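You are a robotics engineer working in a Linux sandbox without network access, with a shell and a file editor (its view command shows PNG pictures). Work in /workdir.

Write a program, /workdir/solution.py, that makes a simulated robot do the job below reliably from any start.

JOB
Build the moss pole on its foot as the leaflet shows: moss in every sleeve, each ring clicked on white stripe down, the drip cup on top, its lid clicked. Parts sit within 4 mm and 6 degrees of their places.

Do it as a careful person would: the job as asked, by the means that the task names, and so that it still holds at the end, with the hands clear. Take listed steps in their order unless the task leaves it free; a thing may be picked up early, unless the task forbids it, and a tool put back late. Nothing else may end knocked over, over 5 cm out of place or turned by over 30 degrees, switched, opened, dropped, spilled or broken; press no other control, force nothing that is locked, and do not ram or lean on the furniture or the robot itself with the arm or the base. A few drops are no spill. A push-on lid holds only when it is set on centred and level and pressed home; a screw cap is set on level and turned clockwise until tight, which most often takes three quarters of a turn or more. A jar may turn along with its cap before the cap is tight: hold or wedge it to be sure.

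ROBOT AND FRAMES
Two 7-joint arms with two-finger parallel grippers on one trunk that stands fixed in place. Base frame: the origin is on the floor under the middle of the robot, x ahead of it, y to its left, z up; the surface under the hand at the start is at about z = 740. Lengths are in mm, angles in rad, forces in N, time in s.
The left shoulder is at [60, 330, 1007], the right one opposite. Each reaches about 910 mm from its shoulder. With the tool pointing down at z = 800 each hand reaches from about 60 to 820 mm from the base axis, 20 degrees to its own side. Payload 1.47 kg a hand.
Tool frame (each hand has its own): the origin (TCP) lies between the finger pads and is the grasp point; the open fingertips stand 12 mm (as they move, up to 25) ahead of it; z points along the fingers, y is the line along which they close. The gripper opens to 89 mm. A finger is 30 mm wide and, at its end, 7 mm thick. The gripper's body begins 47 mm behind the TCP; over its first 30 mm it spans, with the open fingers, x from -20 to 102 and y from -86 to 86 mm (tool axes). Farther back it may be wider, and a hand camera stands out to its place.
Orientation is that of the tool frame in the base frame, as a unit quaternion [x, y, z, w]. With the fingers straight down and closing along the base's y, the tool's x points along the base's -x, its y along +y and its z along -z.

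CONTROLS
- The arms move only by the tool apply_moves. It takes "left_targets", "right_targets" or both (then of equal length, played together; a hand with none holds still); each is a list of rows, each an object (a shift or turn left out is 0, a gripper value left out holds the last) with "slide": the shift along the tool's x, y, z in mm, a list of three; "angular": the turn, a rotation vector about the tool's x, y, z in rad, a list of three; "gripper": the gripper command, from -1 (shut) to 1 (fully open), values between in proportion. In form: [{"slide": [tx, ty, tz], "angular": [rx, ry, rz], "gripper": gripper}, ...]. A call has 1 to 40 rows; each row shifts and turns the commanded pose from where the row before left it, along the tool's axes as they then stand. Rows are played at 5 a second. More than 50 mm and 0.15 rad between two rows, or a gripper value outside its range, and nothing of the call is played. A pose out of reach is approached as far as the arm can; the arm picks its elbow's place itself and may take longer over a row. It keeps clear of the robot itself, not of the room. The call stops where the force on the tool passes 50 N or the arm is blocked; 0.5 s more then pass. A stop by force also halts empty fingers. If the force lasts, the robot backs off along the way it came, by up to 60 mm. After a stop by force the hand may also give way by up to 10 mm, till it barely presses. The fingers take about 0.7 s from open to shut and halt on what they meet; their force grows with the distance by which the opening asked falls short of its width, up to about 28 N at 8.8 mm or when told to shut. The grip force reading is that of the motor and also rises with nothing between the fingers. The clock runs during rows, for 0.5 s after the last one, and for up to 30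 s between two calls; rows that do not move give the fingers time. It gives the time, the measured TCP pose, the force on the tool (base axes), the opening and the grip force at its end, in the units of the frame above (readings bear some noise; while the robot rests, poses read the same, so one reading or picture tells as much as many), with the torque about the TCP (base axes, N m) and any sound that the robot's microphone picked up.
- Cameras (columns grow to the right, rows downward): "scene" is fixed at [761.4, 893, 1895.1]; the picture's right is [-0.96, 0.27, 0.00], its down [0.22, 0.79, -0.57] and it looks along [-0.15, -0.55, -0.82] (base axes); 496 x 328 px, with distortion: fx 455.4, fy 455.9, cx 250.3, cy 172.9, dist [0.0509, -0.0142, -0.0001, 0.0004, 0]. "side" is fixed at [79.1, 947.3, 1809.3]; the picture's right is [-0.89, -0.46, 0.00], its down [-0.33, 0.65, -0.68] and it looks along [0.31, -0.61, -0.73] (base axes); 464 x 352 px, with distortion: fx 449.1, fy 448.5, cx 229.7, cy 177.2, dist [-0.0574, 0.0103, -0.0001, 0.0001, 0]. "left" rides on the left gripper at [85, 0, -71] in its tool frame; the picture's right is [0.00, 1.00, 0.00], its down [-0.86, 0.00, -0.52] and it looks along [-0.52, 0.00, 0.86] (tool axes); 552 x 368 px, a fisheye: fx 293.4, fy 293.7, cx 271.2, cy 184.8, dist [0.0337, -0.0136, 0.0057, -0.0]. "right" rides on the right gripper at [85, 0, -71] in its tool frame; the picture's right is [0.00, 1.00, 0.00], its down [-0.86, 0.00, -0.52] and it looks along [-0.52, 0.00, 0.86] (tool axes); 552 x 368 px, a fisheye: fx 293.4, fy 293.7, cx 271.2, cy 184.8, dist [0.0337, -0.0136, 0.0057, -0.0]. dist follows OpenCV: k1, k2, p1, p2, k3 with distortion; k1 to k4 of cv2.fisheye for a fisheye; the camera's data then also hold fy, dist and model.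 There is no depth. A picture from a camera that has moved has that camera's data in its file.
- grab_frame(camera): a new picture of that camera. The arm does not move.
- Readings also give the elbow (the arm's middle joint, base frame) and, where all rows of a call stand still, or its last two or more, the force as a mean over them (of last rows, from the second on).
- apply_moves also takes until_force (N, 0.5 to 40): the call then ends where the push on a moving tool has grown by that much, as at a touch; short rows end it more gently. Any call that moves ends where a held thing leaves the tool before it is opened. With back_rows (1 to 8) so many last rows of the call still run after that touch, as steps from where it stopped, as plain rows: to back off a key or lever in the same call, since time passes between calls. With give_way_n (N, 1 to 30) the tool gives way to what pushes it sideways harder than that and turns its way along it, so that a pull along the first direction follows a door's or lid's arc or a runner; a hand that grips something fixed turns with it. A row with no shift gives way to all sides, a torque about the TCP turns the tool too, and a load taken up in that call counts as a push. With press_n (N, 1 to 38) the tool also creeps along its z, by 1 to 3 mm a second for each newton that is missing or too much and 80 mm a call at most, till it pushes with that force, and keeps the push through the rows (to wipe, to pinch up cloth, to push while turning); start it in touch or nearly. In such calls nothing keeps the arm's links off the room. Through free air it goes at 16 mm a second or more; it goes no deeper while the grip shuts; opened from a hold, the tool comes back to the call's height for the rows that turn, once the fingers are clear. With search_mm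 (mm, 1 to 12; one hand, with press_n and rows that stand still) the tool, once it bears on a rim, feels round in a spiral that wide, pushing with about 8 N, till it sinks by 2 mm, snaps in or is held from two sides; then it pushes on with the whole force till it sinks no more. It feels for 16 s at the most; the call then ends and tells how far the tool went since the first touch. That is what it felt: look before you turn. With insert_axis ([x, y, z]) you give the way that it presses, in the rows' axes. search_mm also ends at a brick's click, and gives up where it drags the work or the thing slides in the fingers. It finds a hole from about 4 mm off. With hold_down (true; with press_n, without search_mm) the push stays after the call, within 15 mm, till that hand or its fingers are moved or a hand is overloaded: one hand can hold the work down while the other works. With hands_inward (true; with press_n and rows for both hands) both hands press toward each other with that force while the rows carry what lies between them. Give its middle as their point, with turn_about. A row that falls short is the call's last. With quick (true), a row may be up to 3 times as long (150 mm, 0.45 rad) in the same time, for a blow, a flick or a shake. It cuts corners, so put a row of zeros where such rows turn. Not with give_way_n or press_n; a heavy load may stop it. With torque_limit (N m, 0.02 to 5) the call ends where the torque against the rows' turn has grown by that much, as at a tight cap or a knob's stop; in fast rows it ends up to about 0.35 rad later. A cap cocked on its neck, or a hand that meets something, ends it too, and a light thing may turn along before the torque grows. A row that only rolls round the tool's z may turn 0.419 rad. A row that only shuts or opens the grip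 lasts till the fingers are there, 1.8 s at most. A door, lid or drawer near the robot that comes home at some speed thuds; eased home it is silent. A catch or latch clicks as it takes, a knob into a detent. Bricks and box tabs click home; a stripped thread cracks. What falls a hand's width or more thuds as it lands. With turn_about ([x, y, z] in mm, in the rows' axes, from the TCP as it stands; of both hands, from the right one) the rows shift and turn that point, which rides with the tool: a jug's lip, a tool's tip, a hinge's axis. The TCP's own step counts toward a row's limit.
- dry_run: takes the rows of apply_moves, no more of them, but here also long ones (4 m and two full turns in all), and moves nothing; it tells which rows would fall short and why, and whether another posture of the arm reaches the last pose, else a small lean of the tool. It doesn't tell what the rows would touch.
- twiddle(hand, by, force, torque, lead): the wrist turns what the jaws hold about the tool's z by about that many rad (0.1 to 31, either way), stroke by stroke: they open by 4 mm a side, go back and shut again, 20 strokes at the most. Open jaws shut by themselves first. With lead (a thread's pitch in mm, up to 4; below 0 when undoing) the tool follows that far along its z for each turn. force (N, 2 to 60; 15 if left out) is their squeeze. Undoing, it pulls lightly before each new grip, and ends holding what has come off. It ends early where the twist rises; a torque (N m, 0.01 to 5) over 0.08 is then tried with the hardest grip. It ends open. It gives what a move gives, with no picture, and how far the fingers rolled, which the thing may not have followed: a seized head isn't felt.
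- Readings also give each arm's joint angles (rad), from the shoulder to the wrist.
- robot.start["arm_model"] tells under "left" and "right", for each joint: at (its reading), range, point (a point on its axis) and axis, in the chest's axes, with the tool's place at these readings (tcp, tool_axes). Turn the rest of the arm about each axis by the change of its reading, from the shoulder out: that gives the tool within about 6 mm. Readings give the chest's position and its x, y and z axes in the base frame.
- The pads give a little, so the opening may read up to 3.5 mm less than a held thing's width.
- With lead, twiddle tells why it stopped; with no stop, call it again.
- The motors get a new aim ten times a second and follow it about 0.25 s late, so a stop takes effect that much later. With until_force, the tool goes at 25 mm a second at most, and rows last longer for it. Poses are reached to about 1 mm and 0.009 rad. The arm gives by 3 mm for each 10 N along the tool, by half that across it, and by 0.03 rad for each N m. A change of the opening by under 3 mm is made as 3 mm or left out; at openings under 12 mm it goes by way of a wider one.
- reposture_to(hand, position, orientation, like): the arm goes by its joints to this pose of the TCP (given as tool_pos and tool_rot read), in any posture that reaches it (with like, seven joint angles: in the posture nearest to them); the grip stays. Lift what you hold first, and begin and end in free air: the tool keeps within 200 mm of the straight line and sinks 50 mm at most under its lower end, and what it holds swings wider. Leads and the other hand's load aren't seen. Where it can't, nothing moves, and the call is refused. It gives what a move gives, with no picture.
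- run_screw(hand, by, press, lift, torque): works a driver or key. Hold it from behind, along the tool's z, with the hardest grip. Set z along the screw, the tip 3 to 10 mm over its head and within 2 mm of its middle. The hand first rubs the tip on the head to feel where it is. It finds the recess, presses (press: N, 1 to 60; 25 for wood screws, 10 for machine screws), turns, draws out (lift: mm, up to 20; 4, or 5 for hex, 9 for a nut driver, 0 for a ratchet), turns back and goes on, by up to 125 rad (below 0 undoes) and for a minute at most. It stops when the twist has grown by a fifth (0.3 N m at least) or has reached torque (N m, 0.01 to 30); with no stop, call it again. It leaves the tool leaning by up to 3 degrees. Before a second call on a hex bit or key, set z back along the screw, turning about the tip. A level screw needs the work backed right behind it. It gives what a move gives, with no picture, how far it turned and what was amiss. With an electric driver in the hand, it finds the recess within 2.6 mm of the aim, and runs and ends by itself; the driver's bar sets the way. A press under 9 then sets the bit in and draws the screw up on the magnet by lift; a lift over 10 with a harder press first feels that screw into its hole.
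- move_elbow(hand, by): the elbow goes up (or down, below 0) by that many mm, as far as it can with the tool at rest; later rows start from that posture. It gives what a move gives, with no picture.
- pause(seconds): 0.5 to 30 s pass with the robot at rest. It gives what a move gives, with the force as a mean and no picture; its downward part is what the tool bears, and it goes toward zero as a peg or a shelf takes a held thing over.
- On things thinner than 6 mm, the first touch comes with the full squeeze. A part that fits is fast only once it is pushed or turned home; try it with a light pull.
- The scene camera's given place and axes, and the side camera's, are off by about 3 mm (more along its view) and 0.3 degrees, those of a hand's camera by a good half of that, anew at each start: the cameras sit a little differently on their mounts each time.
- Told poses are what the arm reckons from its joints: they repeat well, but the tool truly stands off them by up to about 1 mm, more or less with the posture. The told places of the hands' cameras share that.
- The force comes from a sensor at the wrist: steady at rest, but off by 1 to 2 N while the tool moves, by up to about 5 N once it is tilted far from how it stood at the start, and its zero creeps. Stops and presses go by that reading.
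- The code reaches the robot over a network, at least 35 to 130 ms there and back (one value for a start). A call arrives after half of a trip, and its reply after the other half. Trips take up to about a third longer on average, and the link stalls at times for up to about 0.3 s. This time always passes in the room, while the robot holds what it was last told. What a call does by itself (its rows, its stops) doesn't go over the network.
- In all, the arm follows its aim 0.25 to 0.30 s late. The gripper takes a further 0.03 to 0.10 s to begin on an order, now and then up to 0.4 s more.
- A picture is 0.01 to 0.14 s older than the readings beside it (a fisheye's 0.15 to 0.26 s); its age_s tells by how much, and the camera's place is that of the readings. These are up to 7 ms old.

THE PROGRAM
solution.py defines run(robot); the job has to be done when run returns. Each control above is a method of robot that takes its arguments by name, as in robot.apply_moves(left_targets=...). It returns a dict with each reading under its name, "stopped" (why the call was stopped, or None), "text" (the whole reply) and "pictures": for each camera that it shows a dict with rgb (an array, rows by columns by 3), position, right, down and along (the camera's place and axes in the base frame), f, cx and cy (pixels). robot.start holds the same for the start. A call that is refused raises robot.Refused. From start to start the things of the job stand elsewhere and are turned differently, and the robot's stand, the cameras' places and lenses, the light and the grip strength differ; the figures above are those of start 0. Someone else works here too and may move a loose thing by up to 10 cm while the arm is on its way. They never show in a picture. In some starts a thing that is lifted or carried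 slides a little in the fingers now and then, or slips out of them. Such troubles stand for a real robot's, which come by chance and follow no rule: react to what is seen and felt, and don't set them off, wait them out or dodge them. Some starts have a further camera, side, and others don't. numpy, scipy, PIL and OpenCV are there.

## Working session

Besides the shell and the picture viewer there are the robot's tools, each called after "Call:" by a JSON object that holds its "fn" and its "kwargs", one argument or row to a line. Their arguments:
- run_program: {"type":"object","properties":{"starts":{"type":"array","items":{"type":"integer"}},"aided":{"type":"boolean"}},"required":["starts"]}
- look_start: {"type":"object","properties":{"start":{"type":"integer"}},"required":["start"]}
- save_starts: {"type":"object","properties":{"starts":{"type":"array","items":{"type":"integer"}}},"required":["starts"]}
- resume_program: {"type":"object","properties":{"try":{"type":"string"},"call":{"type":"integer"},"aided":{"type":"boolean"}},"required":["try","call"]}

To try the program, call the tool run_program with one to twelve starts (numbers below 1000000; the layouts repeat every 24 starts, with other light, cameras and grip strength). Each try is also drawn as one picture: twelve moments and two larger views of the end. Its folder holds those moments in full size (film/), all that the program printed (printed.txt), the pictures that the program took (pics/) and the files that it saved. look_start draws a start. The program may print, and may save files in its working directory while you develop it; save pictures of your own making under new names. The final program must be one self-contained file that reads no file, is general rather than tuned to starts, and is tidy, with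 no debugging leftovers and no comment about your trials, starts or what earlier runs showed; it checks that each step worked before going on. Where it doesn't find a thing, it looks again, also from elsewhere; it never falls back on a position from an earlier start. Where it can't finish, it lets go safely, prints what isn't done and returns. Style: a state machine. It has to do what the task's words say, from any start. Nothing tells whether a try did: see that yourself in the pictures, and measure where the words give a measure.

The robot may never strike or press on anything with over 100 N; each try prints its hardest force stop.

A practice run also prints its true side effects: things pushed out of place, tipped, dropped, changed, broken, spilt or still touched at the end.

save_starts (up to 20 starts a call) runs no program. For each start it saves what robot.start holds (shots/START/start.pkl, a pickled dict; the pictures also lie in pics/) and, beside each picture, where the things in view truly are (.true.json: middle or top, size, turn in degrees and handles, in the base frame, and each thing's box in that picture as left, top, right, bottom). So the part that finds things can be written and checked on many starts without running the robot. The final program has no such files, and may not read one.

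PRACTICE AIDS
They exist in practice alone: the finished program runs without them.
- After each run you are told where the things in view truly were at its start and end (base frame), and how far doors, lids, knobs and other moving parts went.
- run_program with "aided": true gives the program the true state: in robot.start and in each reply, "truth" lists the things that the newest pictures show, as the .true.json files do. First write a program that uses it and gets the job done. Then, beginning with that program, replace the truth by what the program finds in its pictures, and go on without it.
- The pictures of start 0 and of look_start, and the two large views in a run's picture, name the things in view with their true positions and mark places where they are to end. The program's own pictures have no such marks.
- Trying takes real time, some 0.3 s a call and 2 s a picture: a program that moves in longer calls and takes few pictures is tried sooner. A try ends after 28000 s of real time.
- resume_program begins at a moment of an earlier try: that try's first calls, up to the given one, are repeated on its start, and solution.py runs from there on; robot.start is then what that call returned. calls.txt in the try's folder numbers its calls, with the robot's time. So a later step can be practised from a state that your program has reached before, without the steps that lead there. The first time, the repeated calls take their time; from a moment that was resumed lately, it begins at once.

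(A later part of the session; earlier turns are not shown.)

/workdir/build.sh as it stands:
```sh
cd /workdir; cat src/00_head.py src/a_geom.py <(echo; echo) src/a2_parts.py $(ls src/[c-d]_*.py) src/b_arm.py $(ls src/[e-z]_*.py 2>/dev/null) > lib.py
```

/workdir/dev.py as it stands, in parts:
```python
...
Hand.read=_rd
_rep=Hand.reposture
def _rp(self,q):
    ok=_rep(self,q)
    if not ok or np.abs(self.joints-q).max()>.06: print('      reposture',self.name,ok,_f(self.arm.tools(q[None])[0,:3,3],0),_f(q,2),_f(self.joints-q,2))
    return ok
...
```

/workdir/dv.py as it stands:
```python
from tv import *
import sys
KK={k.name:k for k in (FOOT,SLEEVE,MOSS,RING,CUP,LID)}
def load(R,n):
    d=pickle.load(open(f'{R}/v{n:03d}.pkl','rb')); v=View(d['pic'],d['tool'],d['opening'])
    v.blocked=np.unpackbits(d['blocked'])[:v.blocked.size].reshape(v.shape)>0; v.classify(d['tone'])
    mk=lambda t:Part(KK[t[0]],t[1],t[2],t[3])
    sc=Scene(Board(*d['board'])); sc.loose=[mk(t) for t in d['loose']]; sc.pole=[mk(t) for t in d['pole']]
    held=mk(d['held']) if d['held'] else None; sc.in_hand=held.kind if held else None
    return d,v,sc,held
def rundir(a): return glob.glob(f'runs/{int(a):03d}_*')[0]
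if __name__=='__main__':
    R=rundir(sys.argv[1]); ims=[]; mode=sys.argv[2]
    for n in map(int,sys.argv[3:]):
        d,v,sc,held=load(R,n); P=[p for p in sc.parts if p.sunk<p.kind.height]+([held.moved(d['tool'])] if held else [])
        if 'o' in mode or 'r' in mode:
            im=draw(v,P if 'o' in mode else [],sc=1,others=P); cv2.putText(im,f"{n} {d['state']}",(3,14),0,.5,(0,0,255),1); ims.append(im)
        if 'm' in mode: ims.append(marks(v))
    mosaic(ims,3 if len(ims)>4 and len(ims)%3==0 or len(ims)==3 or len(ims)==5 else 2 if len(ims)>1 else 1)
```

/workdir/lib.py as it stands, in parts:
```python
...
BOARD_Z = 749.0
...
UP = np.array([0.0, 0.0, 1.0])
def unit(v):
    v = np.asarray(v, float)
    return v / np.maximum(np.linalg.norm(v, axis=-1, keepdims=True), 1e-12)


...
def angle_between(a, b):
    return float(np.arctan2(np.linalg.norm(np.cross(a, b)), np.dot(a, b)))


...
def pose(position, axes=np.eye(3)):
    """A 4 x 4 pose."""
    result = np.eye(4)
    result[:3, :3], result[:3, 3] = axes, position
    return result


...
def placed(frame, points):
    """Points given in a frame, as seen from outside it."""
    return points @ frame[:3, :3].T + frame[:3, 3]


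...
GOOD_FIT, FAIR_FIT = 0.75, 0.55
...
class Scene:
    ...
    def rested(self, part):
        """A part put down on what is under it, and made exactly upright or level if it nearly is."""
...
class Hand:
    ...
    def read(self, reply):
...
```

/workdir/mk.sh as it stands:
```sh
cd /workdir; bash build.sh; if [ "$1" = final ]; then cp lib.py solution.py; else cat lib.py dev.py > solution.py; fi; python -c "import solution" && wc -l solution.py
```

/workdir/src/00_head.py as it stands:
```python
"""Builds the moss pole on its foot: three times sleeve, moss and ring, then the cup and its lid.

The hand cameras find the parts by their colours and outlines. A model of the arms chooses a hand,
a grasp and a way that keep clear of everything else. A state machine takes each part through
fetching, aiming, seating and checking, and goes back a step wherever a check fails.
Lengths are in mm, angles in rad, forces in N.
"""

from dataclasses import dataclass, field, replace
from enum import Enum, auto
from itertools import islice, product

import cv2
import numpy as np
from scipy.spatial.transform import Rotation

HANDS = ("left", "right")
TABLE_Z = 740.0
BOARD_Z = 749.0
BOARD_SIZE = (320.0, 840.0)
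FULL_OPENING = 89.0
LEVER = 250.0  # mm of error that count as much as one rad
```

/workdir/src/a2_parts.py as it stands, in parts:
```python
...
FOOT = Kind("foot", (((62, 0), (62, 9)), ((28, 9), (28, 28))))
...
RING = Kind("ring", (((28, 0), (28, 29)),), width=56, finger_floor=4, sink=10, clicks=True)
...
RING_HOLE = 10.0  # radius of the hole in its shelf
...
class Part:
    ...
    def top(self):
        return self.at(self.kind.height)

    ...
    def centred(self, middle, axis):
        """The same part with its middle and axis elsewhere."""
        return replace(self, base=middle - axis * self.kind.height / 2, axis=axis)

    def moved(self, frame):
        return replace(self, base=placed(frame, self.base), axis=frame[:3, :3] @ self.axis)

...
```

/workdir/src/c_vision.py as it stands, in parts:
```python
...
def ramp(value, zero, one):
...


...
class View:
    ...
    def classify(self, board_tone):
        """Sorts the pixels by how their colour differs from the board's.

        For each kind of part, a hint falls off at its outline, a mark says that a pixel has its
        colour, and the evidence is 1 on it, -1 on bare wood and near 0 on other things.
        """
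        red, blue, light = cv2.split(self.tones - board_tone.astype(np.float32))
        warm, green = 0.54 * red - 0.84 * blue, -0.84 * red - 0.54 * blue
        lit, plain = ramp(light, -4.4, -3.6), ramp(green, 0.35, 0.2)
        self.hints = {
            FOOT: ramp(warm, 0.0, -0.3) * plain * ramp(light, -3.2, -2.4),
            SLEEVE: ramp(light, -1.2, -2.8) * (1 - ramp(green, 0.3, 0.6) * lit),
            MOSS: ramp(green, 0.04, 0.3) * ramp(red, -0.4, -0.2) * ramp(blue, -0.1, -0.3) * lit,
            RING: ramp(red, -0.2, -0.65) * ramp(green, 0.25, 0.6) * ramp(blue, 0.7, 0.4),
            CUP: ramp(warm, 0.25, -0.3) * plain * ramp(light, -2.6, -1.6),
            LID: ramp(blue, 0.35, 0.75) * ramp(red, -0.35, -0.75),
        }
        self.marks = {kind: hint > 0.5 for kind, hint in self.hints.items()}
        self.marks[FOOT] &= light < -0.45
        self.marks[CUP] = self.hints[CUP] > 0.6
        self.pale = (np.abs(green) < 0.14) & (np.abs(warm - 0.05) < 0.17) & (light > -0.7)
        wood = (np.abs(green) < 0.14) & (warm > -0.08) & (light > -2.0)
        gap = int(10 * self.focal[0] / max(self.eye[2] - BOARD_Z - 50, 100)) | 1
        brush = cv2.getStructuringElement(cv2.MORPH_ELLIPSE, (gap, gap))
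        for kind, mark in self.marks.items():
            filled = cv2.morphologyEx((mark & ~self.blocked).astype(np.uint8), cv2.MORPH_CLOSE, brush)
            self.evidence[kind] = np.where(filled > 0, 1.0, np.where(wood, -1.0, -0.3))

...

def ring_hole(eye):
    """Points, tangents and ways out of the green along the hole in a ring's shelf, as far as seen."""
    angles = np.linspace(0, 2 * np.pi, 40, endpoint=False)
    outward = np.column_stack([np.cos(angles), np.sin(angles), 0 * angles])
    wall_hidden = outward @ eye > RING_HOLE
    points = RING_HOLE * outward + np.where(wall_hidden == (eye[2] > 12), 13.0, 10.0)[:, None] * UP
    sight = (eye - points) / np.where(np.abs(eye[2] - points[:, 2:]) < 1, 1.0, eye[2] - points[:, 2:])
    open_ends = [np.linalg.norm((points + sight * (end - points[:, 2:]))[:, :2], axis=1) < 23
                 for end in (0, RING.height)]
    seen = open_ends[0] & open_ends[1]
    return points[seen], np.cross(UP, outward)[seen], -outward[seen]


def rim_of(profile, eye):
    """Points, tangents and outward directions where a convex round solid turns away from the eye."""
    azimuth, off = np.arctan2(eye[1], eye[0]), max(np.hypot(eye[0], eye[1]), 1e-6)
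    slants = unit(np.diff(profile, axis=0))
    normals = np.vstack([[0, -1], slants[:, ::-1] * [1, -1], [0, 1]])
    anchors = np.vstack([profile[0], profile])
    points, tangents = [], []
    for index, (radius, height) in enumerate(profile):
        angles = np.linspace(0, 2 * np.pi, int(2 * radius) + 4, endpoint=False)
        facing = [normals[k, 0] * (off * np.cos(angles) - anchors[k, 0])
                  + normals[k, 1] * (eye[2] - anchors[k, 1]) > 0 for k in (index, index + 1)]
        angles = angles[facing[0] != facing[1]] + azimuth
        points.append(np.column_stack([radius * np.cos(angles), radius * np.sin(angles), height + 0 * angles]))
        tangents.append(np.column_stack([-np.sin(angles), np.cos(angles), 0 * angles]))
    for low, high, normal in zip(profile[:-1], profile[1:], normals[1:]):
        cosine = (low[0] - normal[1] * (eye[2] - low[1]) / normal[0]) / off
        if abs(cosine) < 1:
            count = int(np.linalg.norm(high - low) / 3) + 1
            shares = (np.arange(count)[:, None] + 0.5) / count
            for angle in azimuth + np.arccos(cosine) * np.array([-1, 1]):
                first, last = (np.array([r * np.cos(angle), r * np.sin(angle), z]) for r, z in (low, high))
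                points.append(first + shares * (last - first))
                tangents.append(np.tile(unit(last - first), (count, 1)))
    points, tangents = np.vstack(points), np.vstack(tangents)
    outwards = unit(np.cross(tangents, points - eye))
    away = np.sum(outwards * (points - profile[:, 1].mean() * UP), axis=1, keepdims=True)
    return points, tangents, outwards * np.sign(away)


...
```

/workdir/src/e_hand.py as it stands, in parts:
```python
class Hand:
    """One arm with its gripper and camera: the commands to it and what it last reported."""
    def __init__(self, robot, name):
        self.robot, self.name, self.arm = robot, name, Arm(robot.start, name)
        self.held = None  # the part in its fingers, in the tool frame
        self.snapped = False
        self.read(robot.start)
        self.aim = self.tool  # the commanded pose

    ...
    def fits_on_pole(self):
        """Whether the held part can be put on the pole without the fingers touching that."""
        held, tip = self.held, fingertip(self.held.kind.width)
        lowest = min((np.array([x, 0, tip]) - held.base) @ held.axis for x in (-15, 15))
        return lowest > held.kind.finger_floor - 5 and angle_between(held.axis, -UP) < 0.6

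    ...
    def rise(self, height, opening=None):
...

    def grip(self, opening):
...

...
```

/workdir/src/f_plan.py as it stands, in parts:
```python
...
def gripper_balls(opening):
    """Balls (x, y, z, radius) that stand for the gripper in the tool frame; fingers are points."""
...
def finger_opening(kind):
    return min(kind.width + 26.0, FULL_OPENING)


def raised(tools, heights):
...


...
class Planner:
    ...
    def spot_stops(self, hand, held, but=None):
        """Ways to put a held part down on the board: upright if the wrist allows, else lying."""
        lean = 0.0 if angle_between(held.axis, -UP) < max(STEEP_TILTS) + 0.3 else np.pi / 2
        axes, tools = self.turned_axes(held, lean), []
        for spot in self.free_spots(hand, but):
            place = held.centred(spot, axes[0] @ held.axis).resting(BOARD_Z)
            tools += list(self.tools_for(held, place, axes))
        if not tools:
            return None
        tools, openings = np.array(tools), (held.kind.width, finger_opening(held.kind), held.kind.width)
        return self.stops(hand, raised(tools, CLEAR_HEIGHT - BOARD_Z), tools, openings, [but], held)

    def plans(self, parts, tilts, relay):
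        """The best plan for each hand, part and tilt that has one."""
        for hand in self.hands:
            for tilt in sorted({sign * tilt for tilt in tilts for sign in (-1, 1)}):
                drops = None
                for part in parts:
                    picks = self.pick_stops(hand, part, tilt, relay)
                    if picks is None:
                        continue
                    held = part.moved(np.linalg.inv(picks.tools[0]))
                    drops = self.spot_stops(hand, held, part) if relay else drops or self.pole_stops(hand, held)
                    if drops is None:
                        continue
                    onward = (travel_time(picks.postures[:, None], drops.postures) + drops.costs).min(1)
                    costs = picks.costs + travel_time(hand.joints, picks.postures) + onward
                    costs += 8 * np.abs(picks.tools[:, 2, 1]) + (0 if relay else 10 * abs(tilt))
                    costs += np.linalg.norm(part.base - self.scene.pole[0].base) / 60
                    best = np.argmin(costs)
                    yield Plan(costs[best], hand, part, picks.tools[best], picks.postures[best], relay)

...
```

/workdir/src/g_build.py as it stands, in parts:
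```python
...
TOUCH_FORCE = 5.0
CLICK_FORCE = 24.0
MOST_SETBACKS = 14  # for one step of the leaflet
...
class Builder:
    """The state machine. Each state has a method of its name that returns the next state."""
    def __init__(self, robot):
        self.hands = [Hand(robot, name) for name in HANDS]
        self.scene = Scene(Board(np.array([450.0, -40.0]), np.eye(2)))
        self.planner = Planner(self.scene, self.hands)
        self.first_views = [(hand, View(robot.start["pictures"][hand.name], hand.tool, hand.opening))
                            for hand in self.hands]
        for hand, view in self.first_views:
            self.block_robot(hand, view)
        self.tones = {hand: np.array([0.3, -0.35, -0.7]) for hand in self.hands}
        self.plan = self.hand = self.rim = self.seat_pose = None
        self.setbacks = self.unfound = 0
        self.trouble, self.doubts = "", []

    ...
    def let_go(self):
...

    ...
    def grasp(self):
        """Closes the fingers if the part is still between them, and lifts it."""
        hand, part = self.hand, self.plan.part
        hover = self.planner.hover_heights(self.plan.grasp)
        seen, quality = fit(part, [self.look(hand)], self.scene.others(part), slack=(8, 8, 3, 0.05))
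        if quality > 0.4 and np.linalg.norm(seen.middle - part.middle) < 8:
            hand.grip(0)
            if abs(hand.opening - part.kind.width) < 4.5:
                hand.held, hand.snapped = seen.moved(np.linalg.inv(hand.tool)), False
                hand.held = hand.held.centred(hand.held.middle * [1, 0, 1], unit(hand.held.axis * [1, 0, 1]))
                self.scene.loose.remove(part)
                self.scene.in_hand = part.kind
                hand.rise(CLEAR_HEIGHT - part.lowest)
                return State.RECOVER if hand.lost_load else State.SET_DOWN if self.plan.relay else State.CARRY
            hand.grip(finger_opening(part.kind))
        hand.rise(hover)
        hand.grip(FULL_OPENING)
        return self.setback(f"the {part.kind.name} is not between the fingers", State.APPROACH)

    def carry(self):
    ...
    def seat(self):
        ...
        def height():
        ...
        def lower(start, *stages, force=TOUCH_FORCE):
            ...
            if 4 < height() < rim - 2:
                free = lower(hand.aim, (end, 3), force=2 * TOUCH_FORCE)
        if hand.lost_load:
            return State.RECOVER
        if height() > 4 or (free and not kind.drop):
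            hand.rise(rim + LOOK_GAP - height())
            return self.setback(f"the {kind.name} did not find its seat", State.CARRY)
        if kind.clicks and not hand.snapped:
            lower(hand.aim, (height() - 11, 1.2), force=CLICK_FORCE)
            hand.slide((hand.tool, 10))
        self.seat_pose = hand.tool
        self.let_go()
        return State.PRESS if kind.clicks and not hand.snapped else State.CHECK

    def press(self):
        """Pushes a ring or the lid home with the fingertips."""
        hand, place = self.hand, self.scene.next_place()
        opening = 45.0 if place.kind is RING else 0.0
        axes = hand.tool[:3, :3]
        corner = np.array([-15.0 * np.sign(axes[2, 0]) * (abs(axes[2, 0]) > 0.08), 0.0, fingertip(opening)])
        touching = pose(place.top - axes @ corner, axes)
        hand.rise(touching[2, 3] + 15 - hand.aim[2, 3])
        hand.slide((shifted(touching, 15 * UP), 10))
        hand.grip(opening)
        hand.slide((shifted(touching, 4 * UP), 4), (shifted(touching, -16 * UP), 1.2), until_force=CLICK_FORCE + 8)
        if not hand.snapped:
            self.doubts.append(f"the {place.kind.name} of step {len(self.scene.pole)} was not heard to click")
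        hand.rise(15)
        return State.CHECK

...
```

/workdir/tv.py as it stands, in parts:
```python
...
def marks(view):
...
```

View /workdir/v/a.png

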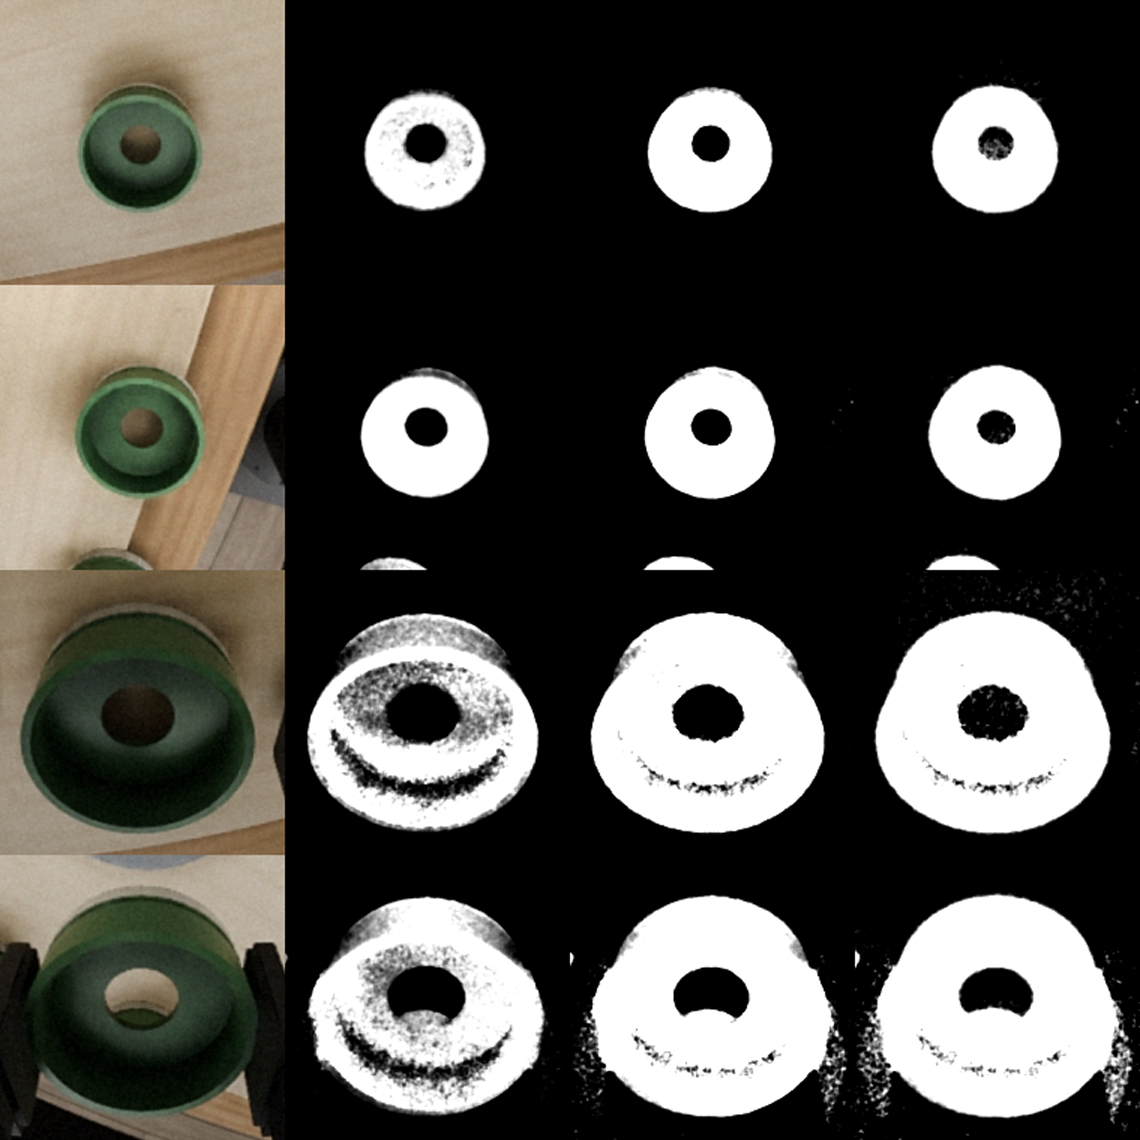

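```bash
cd /workdir && python - <<'E'
import re
p='src/c_vision.py'; s=open(p).read()
s=s.replace("""            RING: ramp(red, -0.2, -0.65) * ramp(green, 0.25, 0.6) * ramp(blue, 0.7, 0.4),
""","""            RING: ramp(red, 0.0, -0.28) * ramp(green, 0.1, 0.35) * ramp(blue, 0.7, 0.4),
""")
s=s.replace("""        self.marks[FOOT] &= light < -0.45
""","""        self.marks[FOOT] &= light < -0.45
        self.marks[RING] &= ramp(red, -0.2, -0.65) * ramp(green, 0.25, 0.6) > 0.5
""")
a=s.index('def ring_hole'); b=s.index('def rim_of')
s=s[:a]+'''def ring_hole(eye):
    """Points, tangents and ways out of the green along the near edge of the hole in a ring's shelf."""
    angles = np.linspace(0, 2 * np.pi, 40, endpoint=False)
    outward = np.column_stack([np.cos(angles), np.sin(angles), 0 * angles])
    shelf, rim = (13.0, RING.height) if eye[2] > RING.height / 2 else (10.0, 0.0)
    points = RING_HOLE * outward + shelf * UP
    at_rim = points + (eye - points) * (rim - shelf) / (eye[2] - shelf + 1e-6)
    seen = (outward @ eye > 0) & (np.hypot(at_rim[:, 0], at_rim[:, 1]) < 23)
    return points[seen], np.cross(UP, outward)[seen], -outward[seen]


'''+s[b:]
open(p,'w').write(s)
E
bash build.sh; python t_ring.py
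```

```text
12 tilt0 [ 0.9  3.7 -3.5] [-2.9  1.8] 0.93 view angle 43 range 292
13 tilt0 [0.4 1.6 3.4] [-0.1 -0. ] 1.0 view angle 18 range 213
14 tilt0 [0.7 1.7 3.5] [-0.   0.2] 1.0 view angle 34 range 120
15 tilt0 [0.  0.6 3. ] [-0.5 -0. ] 0.98 view angle 33 range 120
24 tilt0 [-0.1  3.  -2.6] [ 0.7 -0.3] 0.48 view angle 21 range 230
25 tilt0 [ 0.9 -0.8  3.6] [-0.  -0.6] 0.99 view angle 21 range 206
26 tilt0 [ 1.3 -1.2  3.5] [ 0.1 -0.3] 0.98 view angle 44 range 114
27 tilt12 [0.6 1.2 3.1] [-10.    2.2] 0.82 view angle 34 range 113
tr1 tilt17 [ 0.2  1.9 -2. ] [-16.1  -0.6] 0.98 view angle 31 range 164
tr2 tilt17 [-1.2  2.6 -2. ] [-15.8   0. ] 1.0 view angle 46 range 146
ring0 tilt0 [-1.9 -1.  -1.8] [-0.   0.1] 0.97 view angle 31 range 167
sv0 tilt17 [-2.6 -2.7 -0.3] [ 3.5 -1.4] 0.94 view angle 9 range 463
```

View /workdir/v/a.png

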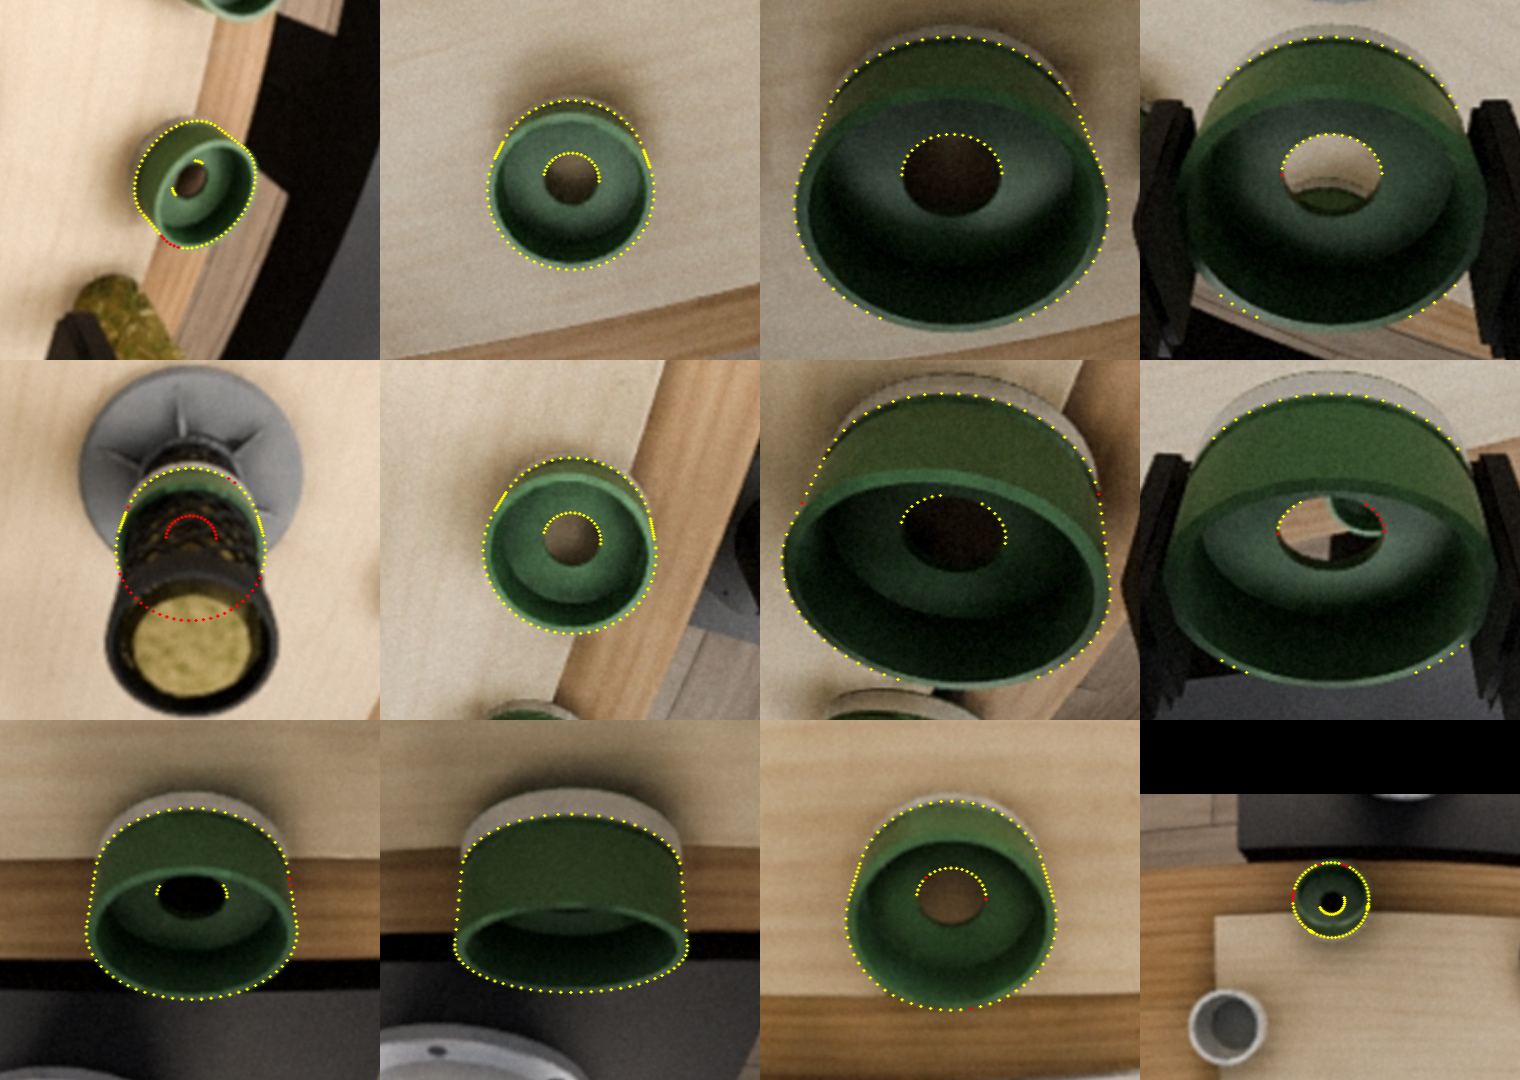

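```bash
cd /workdir && python - <<'E'
def sub(p,a,b):
    s=open(p).read(); assert s.count(a)==1,(p,a,s.count(a)); open(p,'w').write(s.replace(a,b))
p='src/e_hand.py'
sub(p,"""        self.snapped = False
        self.read""","""        self.misread = 0.0  # how much too high the camera saw that part
        self.snapped = False
        self.read""")
sub(p,"return lowest > held.kind.finger_floor - 5 and","return lowest + self.misread > held.kind.finger_floor - 4 and")
p='src/f_plan.py'
sub(p,"(0 if relay else 10 * abs(tilt))","(0 if relay else (35 if part.kind.clicks else 10) * abs(tilt))")
sub(p,"""        tools, openings = np.array(tools), (held.kind.width, finger_opening(held.kind), held.kind.width)
""","""        tools, openings = np.array(tools), (held.kind.width, finger_opening(held.kind), held.kind.width)
        lowest = min(placed(tools[0], gripper_balls(opening)[:, :3])[:, 2].min() for opening in openings)
        tools = raised(tools, max(BOARD_Z + 2.5 - lowest, 0))
""")
p='src/g_build.py'
sub(p,"CLICK_FORCE = 24.0","CLICK_FORCE = 25.0")
sub(p,"""slack=(8, 8, 3, 0.05))
        if quality > 0.4 and np.linalg.norm(seen.middle - part.middle) < 8:
            hand.grip(0)
            if abs(hand.opening - part.kind.width) < 4.5:
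                hand.held, hand.snapped = seen.moved(np.linalg.inv(hand.tool)), False
                hand.held = hand.held.centred(hand.held.middle * [1, 0, 1], unit(hand.held.axis * [1, 0, 1]))
""","""slack=(8, 8, 4, 0.12))
        off = seen.middle - part.middle
        if quality > 0.4 and np.hypot(*off[:2]) < 7 and abs(off[2]) < 8 and angle_between(seen.axis, part.axis) < 0.15:
            hand.grip(0)
            if abs(hand.opening - part.kind.width) < 4.5:
                held = seen.moved(np.linalg.inv(hand.tool))
                hand.held = held.centred(held.middle * [1, 0, 1], unit(held.axis * [1, 0, 1]))
                hand.misread, hand.snapped = float(np.clip(off @ part.axis, -5, 5)), False
""")
sub(p,"""            hand.grip(finger_opening(part.kind))
        hand.rise(hover)
""","""            hand.grip(finger_opening(part.kind))
        elif quality > GOOD_FIT:
            self.scene.loose[self.scene.loose.index(part)] = self.scene.rested(seen)
        hand.rise(hover)
""")
sub(p,"lower(hand.aim, (height() - 11, 1.2), force=CLICK_FORCE)","lower(hand.aim, (height() - 18, 1.5), force=CLICK_FORCE)")
sub(p,"""        touching = pose(place.top - axes @ corner, axes)
""","""        top = np.append(self.seat_centre[:2], place.top[2])
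        touching = pose(top - axes @ corner, axes)
""")
sub(p,"""        self.seat_pose = hand.tool
        self.let_go()
""","""        self.seat_centre = placed(hand.tool, hand.held.middle * [1, 0, 1])
        self.let_go()
""")
sub(p,"self.plan = self.hand = self.rim = self.seat_pose = None","self.plan = self.hand = self.rim = self.seat_pose = self.seat_centre = None")
p='dev.py'
sub(p,"""_rep=Hand.reposture
def _rp(self,q):
    ok=_rep(self,q)
    if not ok or np.abs(self.joints-q).max()>.06:""","""class _R:
    def __init__(s,r): s.r=r
    def __getattr__(s,n): return getattr(s.r,n)
    def reposture_to(s,**k):
        try: return s.r.reposture_to(**k)
        except s.r.Refused as e: print('      refused',str(e)[:200]); raise
def run(robot):
    try: Builder(_R(robot)).run()
    except Exception: print(_tb.format_exc())
_rep=Hand.reposture
def _rp(self,q):
    ok=_rep(self,q)
    if not ok or np.abs(self.joints-q).max()>.12:""")
E
bash mk.sh
```

```text
1670 solution.py
```

Call:
{"fn": "run_program", "kwargs": {
  "starts": [1,14],
  "aided": true
}}

```text
start 1: the program ran to its end; ended at 435 s after 267 calls; force stops 0; side effects: none; picture: runs/008_start1/film.png
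truly, at the start (base frame, mm): cast pole foot middle [488.0, -59.0, 763.0], turned 143.0 degrees; black mesh sleeve middle [572.0, 356.0, 791.0], turned 150.0 degrees; pressed moss core middle [526.0, 178.0, 788.0], turned -165.0 degrees; black mesh sleeve middle [583.0, 77.0, 791.0], turned 130.0 degrees; pressed moss core middle [484.0, 99.0, 788.0], turned 19.0 degrees; black mesh sleeve middle [448.0, 196.0, 791.0], turned -14.0 degrees; pressed moss core middle [343.0, 43.0, 788.0], turned 37.0 degrees; white drip cup middle [550.0, -277.0, 774.0], turned -147.0 degrees; green joining ring middle [332.0, -142.0, 763.0], turned -41.0 degrees; green joining ring middle [321.0, -35.0, 763.0], turned 166.0 degrees; green joining ring middle [385.0, -296.0, 763.0], turned -165.0 degrees; blue drip lid middle [529.0, -393.0, 762.0], turned -133.0 degrees; moss pole kit board middle [480.0, -61.0, 744.0], turned -91.0 degrees; moss pole leaflet middle [878.0, -149.0, 873.0], turned -106.0 degrees
truly, at the end (base frame, mm): cast pole foot middle [488.0, -59.0, 763.0], turned 143.0 degrees; black mesh sleeve middle [488.0, -59.0, 979.0], turned 89.0 degrees; pressed moss core middle [489.0, -60.0, 979.0], turned 144.0 degrees; black mesh sleeve middle [489.0, -59.0, 803.0], turned 97.0 degrees; pressed moss core middle [488.0, -58.0, 803.0], turned 3.0 degrees; black mesh sleeve middle [488.0, -59.0, 891.0], turned -76.0 degrees; pressed moss core middle [489.0, -60.0, 891.0], turned 20.0 degrees; white drip cup middle [488.0, -59.0, 1050.0], turned -102.0 degrees; green joining ring middle [488.0, -59.0, 939.0], turned 1.0 degrees; green joining ring middle [489.0, -59.0, 851.0], turned 98.0 degrees; green joining ring middle [488.0, -59.0, 1027.0], turned -108.0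 degrees; blue drip lid middle [488.0, -59.0, 1082.0], turned -117.0 degrees
[488.3, -57.3, 1039.0] F[0.1, 0.1, 1.1] w55.6 stopped in row 13 (right hand): the force on the tool changed by as much as was asked; the commanded pose now  []
      !361.5 right at [488.5, -54.9, 1033.7] F[-0.9, -0.8, 22.4] w55.2 None ['heard: snap']
 363.6 v42 seat->CHECK cpu0.0  at[487.1, -54.3, 1032.9] snapped=True
 367.2 v43 check->CHOOSE cpu0.1 ring[488.0, -56.4, 1024.0]/1 q1.00
 371.2 v43 choose->APPROACH cpu1.4 right cup[550.0, -278.8, 774.0]/0 relay=False cost8.8 z[-0.05, -0.19, -0.98] q[-0.7, 0.4, 1.0, 2.0, -0.6, 1.1, 2.4]
 376.7 v44 approach->GRASP cpu0.1 cup[551.0, -275.0, 774.0]/0
 381.4 v45 grasp->CARRY cpu0.1 cup[551.0, -274.8, 770.8]/0 q0.88 held[-6.1, 0.0, 50.3] tilt11.1 w54.0
 384.9 v45 carry->AIM cpu0.3 
 387.9 v46 aim->SEAT cpu0.1  held[-5.9, -0.2, 50.0] tilt11.2 w54.0 qh0.98 n2 rim[487.0, -57.2, 1037.9] qs1.00 seat[484.9, -53.8, 1072.1]
      !392.9 right at [485.2, -54.1, 1072.4] F[-0.2, -0.5, 0.6] w54.0 stopped in row 15 (right hand): the force on the tool changed by as much as was asked; the commanded pose now  []
 394.2 v46 seat->CHECK cpu0.0  at[485.3, -54.2, 1072.4] snapped=False
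 397.6 v47 check->CHOOSE cpu0.0 cup[487.2, -56.6, 1046.8]/0 q0.97
 401.5 v47 choose->APPROACH cpu0.9 right lid[531.2, -394.4, 762.5]/0 relay=False cost13.0 z[0.0, 0.0, -1.0] q[-2.2, -0.3, 2.0, 2.1, 0.4, 0.9, 0.6]
 407.3 v48 approach->GRASP cpu0.1 lid[528.1, -391.1, 762.5]/0
 411.5 v49 grasp->CARRY cpu0.1 lid[527.6, -390.8, 761.4]/4 q0.78 held[0.3, 0.0, 41.3] tilt-3.6 w17.6
      refused it found no way there; nothing moved
      reposture right False [528.0, -390.0, 1199.0] [-1.08, 0.18, 1.12, 1.25, -0.17, 1.8, 1.04] [-0.93, -0.49, 0.7, 0.88, 0.54, -0.84, -0.4]
      reposture right True [417.0, -153.0, 1293.0] [-1.65, -0.15, 1.84, 0.97, 0.25, 2.13, 1.19] [0.05, -0.05, -0.13, -0.0, 0.06, 0.02, -0.05]
 415.4 v49 carry->AIM cpu0.3 
 418.1 v50 aim->SEAT cpu0.1  held[-0.5, -0.7, 42.4] tilt0.0 w17.6 qh1.00 n2 rim[485.7, -56.6, 1072.7] qs0.94 seat[485.6, -57.4, 1108.1]
      !422.4 right at [485.7, -57.3, 1109.4] F[0.0, -0.3, 0.8] w17.6 stopped in row 12 (right hand): the force on the tool changed by as much as was asked; the commanded pose now  []
      !425.7 right at [488.1, -57.6, 1105.4] F[-0.3, -0.2, 24.4] w17.6 None ['heard: snap']
 427.8 v50 seat->CHECK cpu0.0  at[488.1, -57.5, 1104.9] snapped=True
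 431.2 v51 check->CHOOSE cpu0.1 lid[486.0, -56.9, 1079.1]/0 q1.00
 431.2 v51 choose->FINISH cpu0.0 
The moss pole is built.
 434.7 v51 finish->None cpu0.0

start 14: the program ran to its end; ended at 132 s after 35 calls; force stops 0; side effects: none; picture: runs/008_start14/film.png
truly, at the start (base frame, mm): cast pole foot middle [323.0, -69.0, 763.0], turned 32.0 degrees; black mesh sleeve middle [377.0, 424.0, 764.0], turned -179.0 degrees; pressed moss core middle [279.0, 315.0, 788.0], turned -44.0 degrees; black mesh sleeve middle [224.0, 235.0, 791.0], turned -157.0 degrees; pressed moss core middle [508.0, 152.0, 788.0], turned 38.0 degrees; black mesh sleeve middle [323.0, 193.0, 791.0], turned -120.0 degrees; pressed moss core middle [226.0, 121.0, 788.0], turned -84.0 degrees; white drip cup middle [308.0, -463.0, 774.0], turned -179.0 degrees; green joining ring middle [249.0, -208.0, 763.0], turned 140.0 degrees; green joining ring middle [493.0, -233.0, 763.0], turned 179.0 degrees; green joining ring middle [213.0, -386.0, 762.0], turned -50.0 degrees; blue drip lid middle [398.0, -373.0, 762.0], turned -68.0 degrees; moss pole kit board middle [380.0, -60.0, 744.0], turned -90.0 degrees; moss pole leaflet middle [689.0, -263.0, 873.0], turned -87.0 degrees
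truly, at the end (base frame, mm): cast pole foot middle [323.0, -69.0, 763.0], turned 32.0 degrees; black mesh sleeve middle [377.0, 424.0, 764.0], turned -179.0 degrees; pressed moss core middle [279.0, 315.0, 788.0], turned -44.0 degrees; black mesh sleeve middle [224.0, 235.0, 791.0], turned -157.0 degrees; pressed moss core middle [508.0, 152.0, 788.0], turned 38.0 degrees; black mesh sleeve middle [323.0, 193.0, 791.0], turned -120.0 degrees; pressed moss core middle [226.0, 121.0, 788.0], turned -84.0 degrees; white drip cup middle [308.0, -463.0, 774.0], turned -179.0 degrees; green joining ring middle [249.0, -208.0, 763.0], turned 140.0 degrees; green joining ring middle [493.0, -233.0, 763.0], turned 179.0 degrees; green joining ring middle [213.0, -386.0, 762.0], turned -50.0 degrees; blue drip lid middle [398.0, -373.0, 762.0], turned -68.0 degrees
Step 1: no sleeve is to be seen.
 112.1 v11 survey->GIVE_UP cpu59.4 board[376.0, -60.0] moss[506.5, 152.3, 788.5]/0 moss[278.0, 314.7, 788.5]/0 moss[224.0, 119.0, 788.5]/0 ring[491.8, -234.9, 763.5]/0 ring[211.3, -388.6, 760.7]/14 ring[248.6, -210.0, 763.5]/0 lid[396.5, -375.0, 762.5]/0 foot[321.4, -70.9, 763.0]/0
Not done, because no sleeve is to be seen. Still to go on the pole: sleeve, moss, ring, sleeve, moss, ring, sleeve, moss, ring, cup, lid.
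 131.8 v11 give_up->None cpu0.0
```

```bash
cd /workdir; cut -c1-220 runs/008_start1/printed.txt | head -90; python dv.py 8 om 1 2 3 4 2>&1 | tail -3; ls runs/008_start14 | head -30
```

```text
  23.6 v4 survey->CHOOSE cpu8.3 board[480.0, -64.0] sleeve[586.9, 73.4, 791.5]/0 sleeve[573.0, 354.1, 791.5]/0 moss[487.5, 95.3, 788.5]/0 moss[526.7, 175.6, 788.5]/0 ring[385.5, -298.2, 763.5]/0 ring[332.2, -143.4, 763.5
  35.7 v4 choose->APPROACH cpu3.0 left sleeve[586.9, 73.4, 791.5]/0 relay=False cost6.2 z[0.0, 0.0, -1.0] q[-0.1, 0.6, 0.7, 1.6, -0.4, 1.1, 1.5]
  40.3 v5 approach->GRASP cpu0.1 sleeve[582.6, 77.3, 791.5]/0
  45.0 v6 grasp->CARRY cpu0.1 sleeve[582.7, 77.5, 793.3]/1 q0.94 held[-0.6, 0.0, 75.8] tilt0.9 w47.5
  46.2 v6 carry->AIM cpu0.1 
  49.0 v7 aim->SEAT cpu0.1  held[-0.9, -1.8, 76.8] tilt1.1 w47.5 qh1.00 n2 rim[488.1, -58.0, 778.7] qs1.00 seat[488.0, -60.0, 839.5]
      !53.9 left at [488.2, -59.8, 838.7] F[-1.1, 0.6, 0.3] w47.5 stopped in row 15 (left hand): the force on the tool changed by as much as was asked; the commanded pose now l []
  55.0 v7 seat->CHECK cpu0.0  at[488.2, -59.9, 838.6] snapped=False
  58.4 v8 check->CHOOSE cpu0.1 sleeve[488.1, -58.0, 804.7]/1 q0.87
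  67.6 v8 choose->APPROACH cpu3.5 right moss[487.5, 95.3, 788.5]/0 relay=False cost6.2 z[0.0, 0.0, -1.0] q[0.2, 0.6, 0.7, 1.5, -0.5, 1.1, 2.4]
  73.1 v9 approach->GRASP cpu0.1 moss[483.9, 102.3, 788.5]/0
  77.5 v10 grasp->CARRY cpu0.1 moss[483.5, 102.3, 785.0]/1 q0.89 held[-0.9, 0.0, 83.9] tilt0.9 w40.4
  79.0 v10 carry->AIM cpu0.1 
  81.8 v11 aim->SEAT cpu0.1  held[-1.5, -0.5, 83.7] tilt1.5 w40.4 qh0.84 n6 rim[489.1, -57.1, 845.0] qs0.56 seat[488.7, -56.3, 846.7]
  89.8 v11 seat->CHECK cpu0.0  at[488.1, -56.2, 876.3] snapped=False
  93.0 v12 check->CHOOSE cpu0.1 ring[332.2, -138.4, 759.8]/6 q0.83
 101.3 v12 choose->APPROACH cpu3.3 left ring[333.0, -138.4, 763.5]/0 relay=False cost7.6 z[0.0, 0.0, -1.0] q[0.3, 0.5, 0.8, 1.9, -0.4, 1.0, 1.6]
Step 3: the ring needs another grasp.
 102.5 v13 approach->CHOOSE cpu0.1 ring[333.0, -138.4, 763.5]/0
 107.0 v13 choose->APPROACH cpu2.2 left ring[321.7, -30.7, 763.5]/0 relay=False cost9.6 z[0.0, 0.0, -1.0] q[-0.8, -0.3, 1.7, 2.3, 0.4, 0.9, 1.2]
 113.4 v14 approach->GRASP cpu0.1 ring[320.1, -34.8, 763.5]/0
 118.2 v15 grasp->CARRY cpu0.1 ring[321.0, -34.0, 767.0]/1 q1.00 held[1.0, 0.0, 21.6] tilt0.7 w55.9
      refused it found no way there; nothing moved
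      reposture left False [438.0, -27.0, 893.0] [-0.12, 0.39, 0.97, 1.96, -0.4, 0.98, 0.51] [-0.66, -0.69, 0.71, 0.28, 0.77, -0.07, 0.68]
 121.7 v15 carry->AIM cpu0.4 
 124.5 v16 aim->SEAT cpu0.1  held[1.2, -2.0, 21.1] tilt0.7 w55.9 qh0.86 n6 rim[490.2, -59.0, 847.8] qs0.87 seat[487.9, -60.1, 858.9]
      !128.7 left at [487.4, -60.2, 861.5] F[0.1, 0.2, 1.0] w55.9 stopped in row 12 (left hand): the force on the tool changed by as much as was asked; the commanded pose now l []
 134.0 v16 seat->PRESS cpu0.0  at[490.5, -62.3, 855.1] snapped=False
      !142.5 left at [492.4, -68.8, 886.1] F[-2.9, 0.3, 23.1] w48.4 None ['heard: snap']
      !144.0 left at [491.5, -64.4, 888.8] F[0.1, 0.1, 1.1] w45.6 stopped in row 1 (left hand): the held thing left the tool; the commanded pose is now the measured one []
 144.0 v16 press->CHECK cpu0.0 
 147.4 v17 check->CHOOSE cpu0.1 ring[490.0, -58.6, 853.4]/0 q1.00
 155.6 v17 choose->APPROACH cpu2.3 right sleeve[452.2, 193.5, 791.5]/0 relay=False cost8.3 z[0.0, 0.0, -1.0] q[0.5, 0.9, 0.8, 1.2, -0.6, 1.3, 1.7]
 160.3 v18 approach->GRASP cpu0.1 sleeve[445.6, 197.7, 791.5]/0
 165.1 v19 grasp->CARRY cpu0.1 sleeve[445.3, 197.7, 788.0]/0 q1.00 held[-0.9, 0.0, 81.2] tilt0.3 w47.5
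 166.8 v19 carry->AIM cpu0.1 
 169.3 v20 aim->SEAT cpu0.1  held[-0.8, -0.3, 81.2] tilt-0.1 w47.5 qh0.96 n2 rim[488.8, -56.1, 862.8] qs0.95 seat[488.6, -57.1, 928.0]
      !174.5 right at [489.1, -56.2, 926.6] F[0.0, 0.2, 0.7] w47.5 stopped in row 15 (right hand): the force on the tool changed by as much as was asked; the commanded pose now  []
 175.8 v20 seat->CHECK cpu0.0  at[488.9, -57.2, 926.8] snapped=False
 179.2 v21 check->CHOOSE cpu0.1 sleeve[489.2, -56.1, 887.7]/0 q0.84
 183.7 v21 choose->APPROACH cpu2.7 right moss[343.7, 40.1, 788.5]/0 relay=False cost6.9 z[0.0, 0.0, -1.0] q[-1.0, -0.3, 1.8, 2.2, 0.4, 0.9, 1.7]
 188.3 v22 approach->GRASP cpu0.1 moss[342.0, 45.6, 788.5]/0
 192.5 v23 grasp->CARRY cpu0.1 moss[341.7, 46.1, 785.2]/1 q0.94 held[-1.4, 0.0, 83.9] tilt1.1 w40.0
      refused it found no way there; nothing moved
      reposture right False [477.0, -11.0, 1043.0] [-0.36, 0.38, 1.24, 1.61, -0.38, 1.43, 2.23] [-0.44, -0.67, 0.4, 0.47, 0.71, -0.36, -0.5]
 195.5 v23 carry->AIM cpu0.4 
 198.3 v24 aim->SEAT cpu0.1  held[-1.6, -0.2, 84.0] tilt1.7 w40.0 qh0.97 n4 rim[488.5, -57.4, 932.2] qs1.00 seat[488.1, -56.6, 934.2]
 206.6 v24 seat->CHECK cpu0.0  at[487.7, -57.3, 963.6] snapped=False
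 210.0 v25 check->CHOOSE cpu0.1 ring[330.7, -138.6, 757.3]/10 q0.92
 219.6 v25 choose->APPROACH cpu2.3 left ring[331.3, -138.6, 759.1]/10 relay=False cost14.2 z[0.1, 0.14, -0.98] q[0.4, 0.5, 0.9, 1.8, -0.6, 1.2, 0.3]
Step 6: the ring needs another grasp.
 220.7 v26 approach->CHOOSE cpu0.1 ring[331.3, -138.6, 759.1]/10
 224.7 v26 choose->APPROACH cpu2.7 left ring[333.0, -142.7, 763.5]/0 relay=False cost6.8 z[0.0, 0.0, -1.0] q[0.3, 0.5, 0.8, 1.8, -0.4, 1.0, 0.3]
 231.1 v27 approach->GRASP cpu0.1 ring[333.2, -142.2, 763.5]/0
 235.8 v28 grasp->CARRY cpu0.1 ring[333.5, -142.2, 766.3]/1 q0.97 held[0.0, 0.0, 22.9] tilt1.0 w56.4
 238.8 v28 carry->AIM cpu0.4 
 241.5 v29 aim->SEAT cpu0.1  held[0.4, -1.6, 22.1] tilt0.1 w55.9 qh1.00 n2 rim[489.5, -58.0, 936.0] qs0.90 seat[488.7, -59.4, 948.1]
      !246.0 left at [488.8, -60.0, 950.6] F[0.0, 0.6, 1.0] w55.9 stopped in row 13 (left hand): the force on the tool changed by as much as was asked; the commanded pose now l []
      !249.3 left at [491.1, -62.2, 947.0] F[-1.2, 2.7, 21.8] w55.6 None ['heard: snap']
 251.6 v29 seat->CHECK cpu0.0  at[491.0, -61.9, 946.5] snapped=True
 255.0 v30 check->CHOOSE cpu0.1 ring[489.8, -58.1, 941.4]/0 q1.00
 260.0 v30 choose->APPROACH cpu1.3 left sleeve[573.0, 354.1, 791.5]/0 relay=False cost10.6 z[0.0, 0.0, -1.0] q[-0.9, 0.4, 1.0, 2.0, -0.4, 1.0, 0.5]
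 265.3 v31 approach->GRASP cpu0.1 sleeve[572.6, 357.0, 791.5]/0
 270.1 v32 grasp->CARRY cpu0.1 sleeve[572.9, 357.0, 793.5]/1 q0.89 held[-1.0, 0.0, 75.9] tilt0.6 w48.4
 271.8 v32 carry->AIM cpu0.1 
 274.5 v33 aim->SEAT cpu0.1  held[-1.6, -2.1, 75.9] tilt0.4 w48.4 qh0.96 n2 rim[490.1, -59.4, 955.9] qs0.98 seat[488.9, -61.4, 1015.8]
Step 7: the sleeve did not find its seat.
 280.4 v33 seat->CARRY cpu0.0  held[-1.6, -2.1, 75.9] tilt0.4 w48.0 at[488.3, -62.3, 1053.4] snapped=False
 281.8 v33 carry->AIM cpu0.1 
 284.5 v34 aim->SEAT cpu0.1  held[-0.9, -1.9, 74.6] tilt-0.8 w48.0 qh0.94 n2 rim[489.9, -59.1, 955.7] qs0.93 seat[489.9, -61.8, 1014.3]
      !289.6 left at [490.6, -61.6, 1015.4] F[0.3, 0.7, 1.2] w48.0 stopped in row 15 (left hand): the force on the tool changed by as much as was asked; the commanded pose now l []
 290.8 v34 seat->CHECK cpu0.0  at[489.4, -61.7, 1015.3] snapped=False
 295.8 v35 check->CHOOSE cpu0.1 sleeve[490.4, -59.4, 981.1]/0 q0.86
 304.9 v35 choose->APPROACH cpu1.7 right moss[526.7, 175.6, 788.5]/0 relay=False cost8.6 z[0.0, 0.0, -1.0] q[0.4, 1.2, 1.2, 0.9, -1.1, 1.6, 2.0]
 309.4 v36 approach->GRASP cpu0.1 moss[524.3, 179.7, 788.5]/0
 314.2 v37 grasp->CARRY cpu0.1 moss[524.1, 180.2, 784.9]/1 q0.97 held[-0.9, -0.0, 84.2] tilt0.5 w40.0
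 316.0 v37 carry->AIM cpu0.1 
 318.5 v38 aim->SEAT cpu0.1  held[-1.7, -0.2, 84.4] tilt1.2 w40.0 qh1.00 n2 rim[489.1, -57.7, 1020.3] qs0.89 seat[488.8, -57.7, 1022.7]
 326.6 v38 seat->CHECK cpu0.0  at[488.3, -57.4, 1052.6] snapped=False
 329.8 v39 check->CHOOSE cpu0.0 
 334.9 v39 choose->APPROACH cpu1.7 right ring[385.5, -298.2, 763.5]/0 relay=False cost16.2 z[0.0, 0.0, -1.0] q[-0.6, -0.4, 0.7, 2.7, 0.4, 0.9, 2.2]
 341.3 v40 approach->GRASP cpu0.1 ring[387.4, -294.4, 763.5]/0
 346.0 v41 grasp->CARRY cpu0.1 ring[387.1, -293.9, 761.1]/0 q0.90 held[-0.2, 0.0, 28.1] tilt0.5 w55.6
 351.0 v41 carry->AIM cpu0.4 
 353.8 v42 aim->SEAT cpu0.0  held[0.3, -0.9, 28.4] tilt-1.5 w55.6 qh0.94 n2 rim[488.0, -57.1, 1018.6] qs0.98 seat[487.2, -57.8, 1037.0]
      !358.2 right at [488.3, -57.3, 1039.0] F[0.1, 0.1, 1.1] w55.6 stopped in row 13 (right hand): the force on the tool changed by as much as was asked; the commanded pose now  []
      !361.5 right at [488.5, -54.9, 1033.7] F[-0.9, -0.8, 22.4] w55.2 None ['heard: snap']
 363.6 v42 seat->CHECK cpu0.0  at[487.1, -54.3, 1032.9] snapped=True
 367.2 v43 check->CHOOSE cpu0.1 ring[488.0, -56.4, 1024.0]/1 q1.00
 371.2 v43 choose->APPROACH cpu1.4 right cup[550.0, -278.8, 774.0]/0 relay=False cost8.8 z[-0.05, -0.19, -0.98] q[-0.7, 0.4, 1.0, 2.0, -0.6, 1.1, 2.4]
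calls.txt
film
film.png
pics
printed.txt
solution.py
v001.pkl
v002.pkl
v003.pkl
v004.pkl
v005.pkl
v006.pkl
v007.pkl
v008.pkl
v009.pkl
v010.pkl
v011.pkl
```

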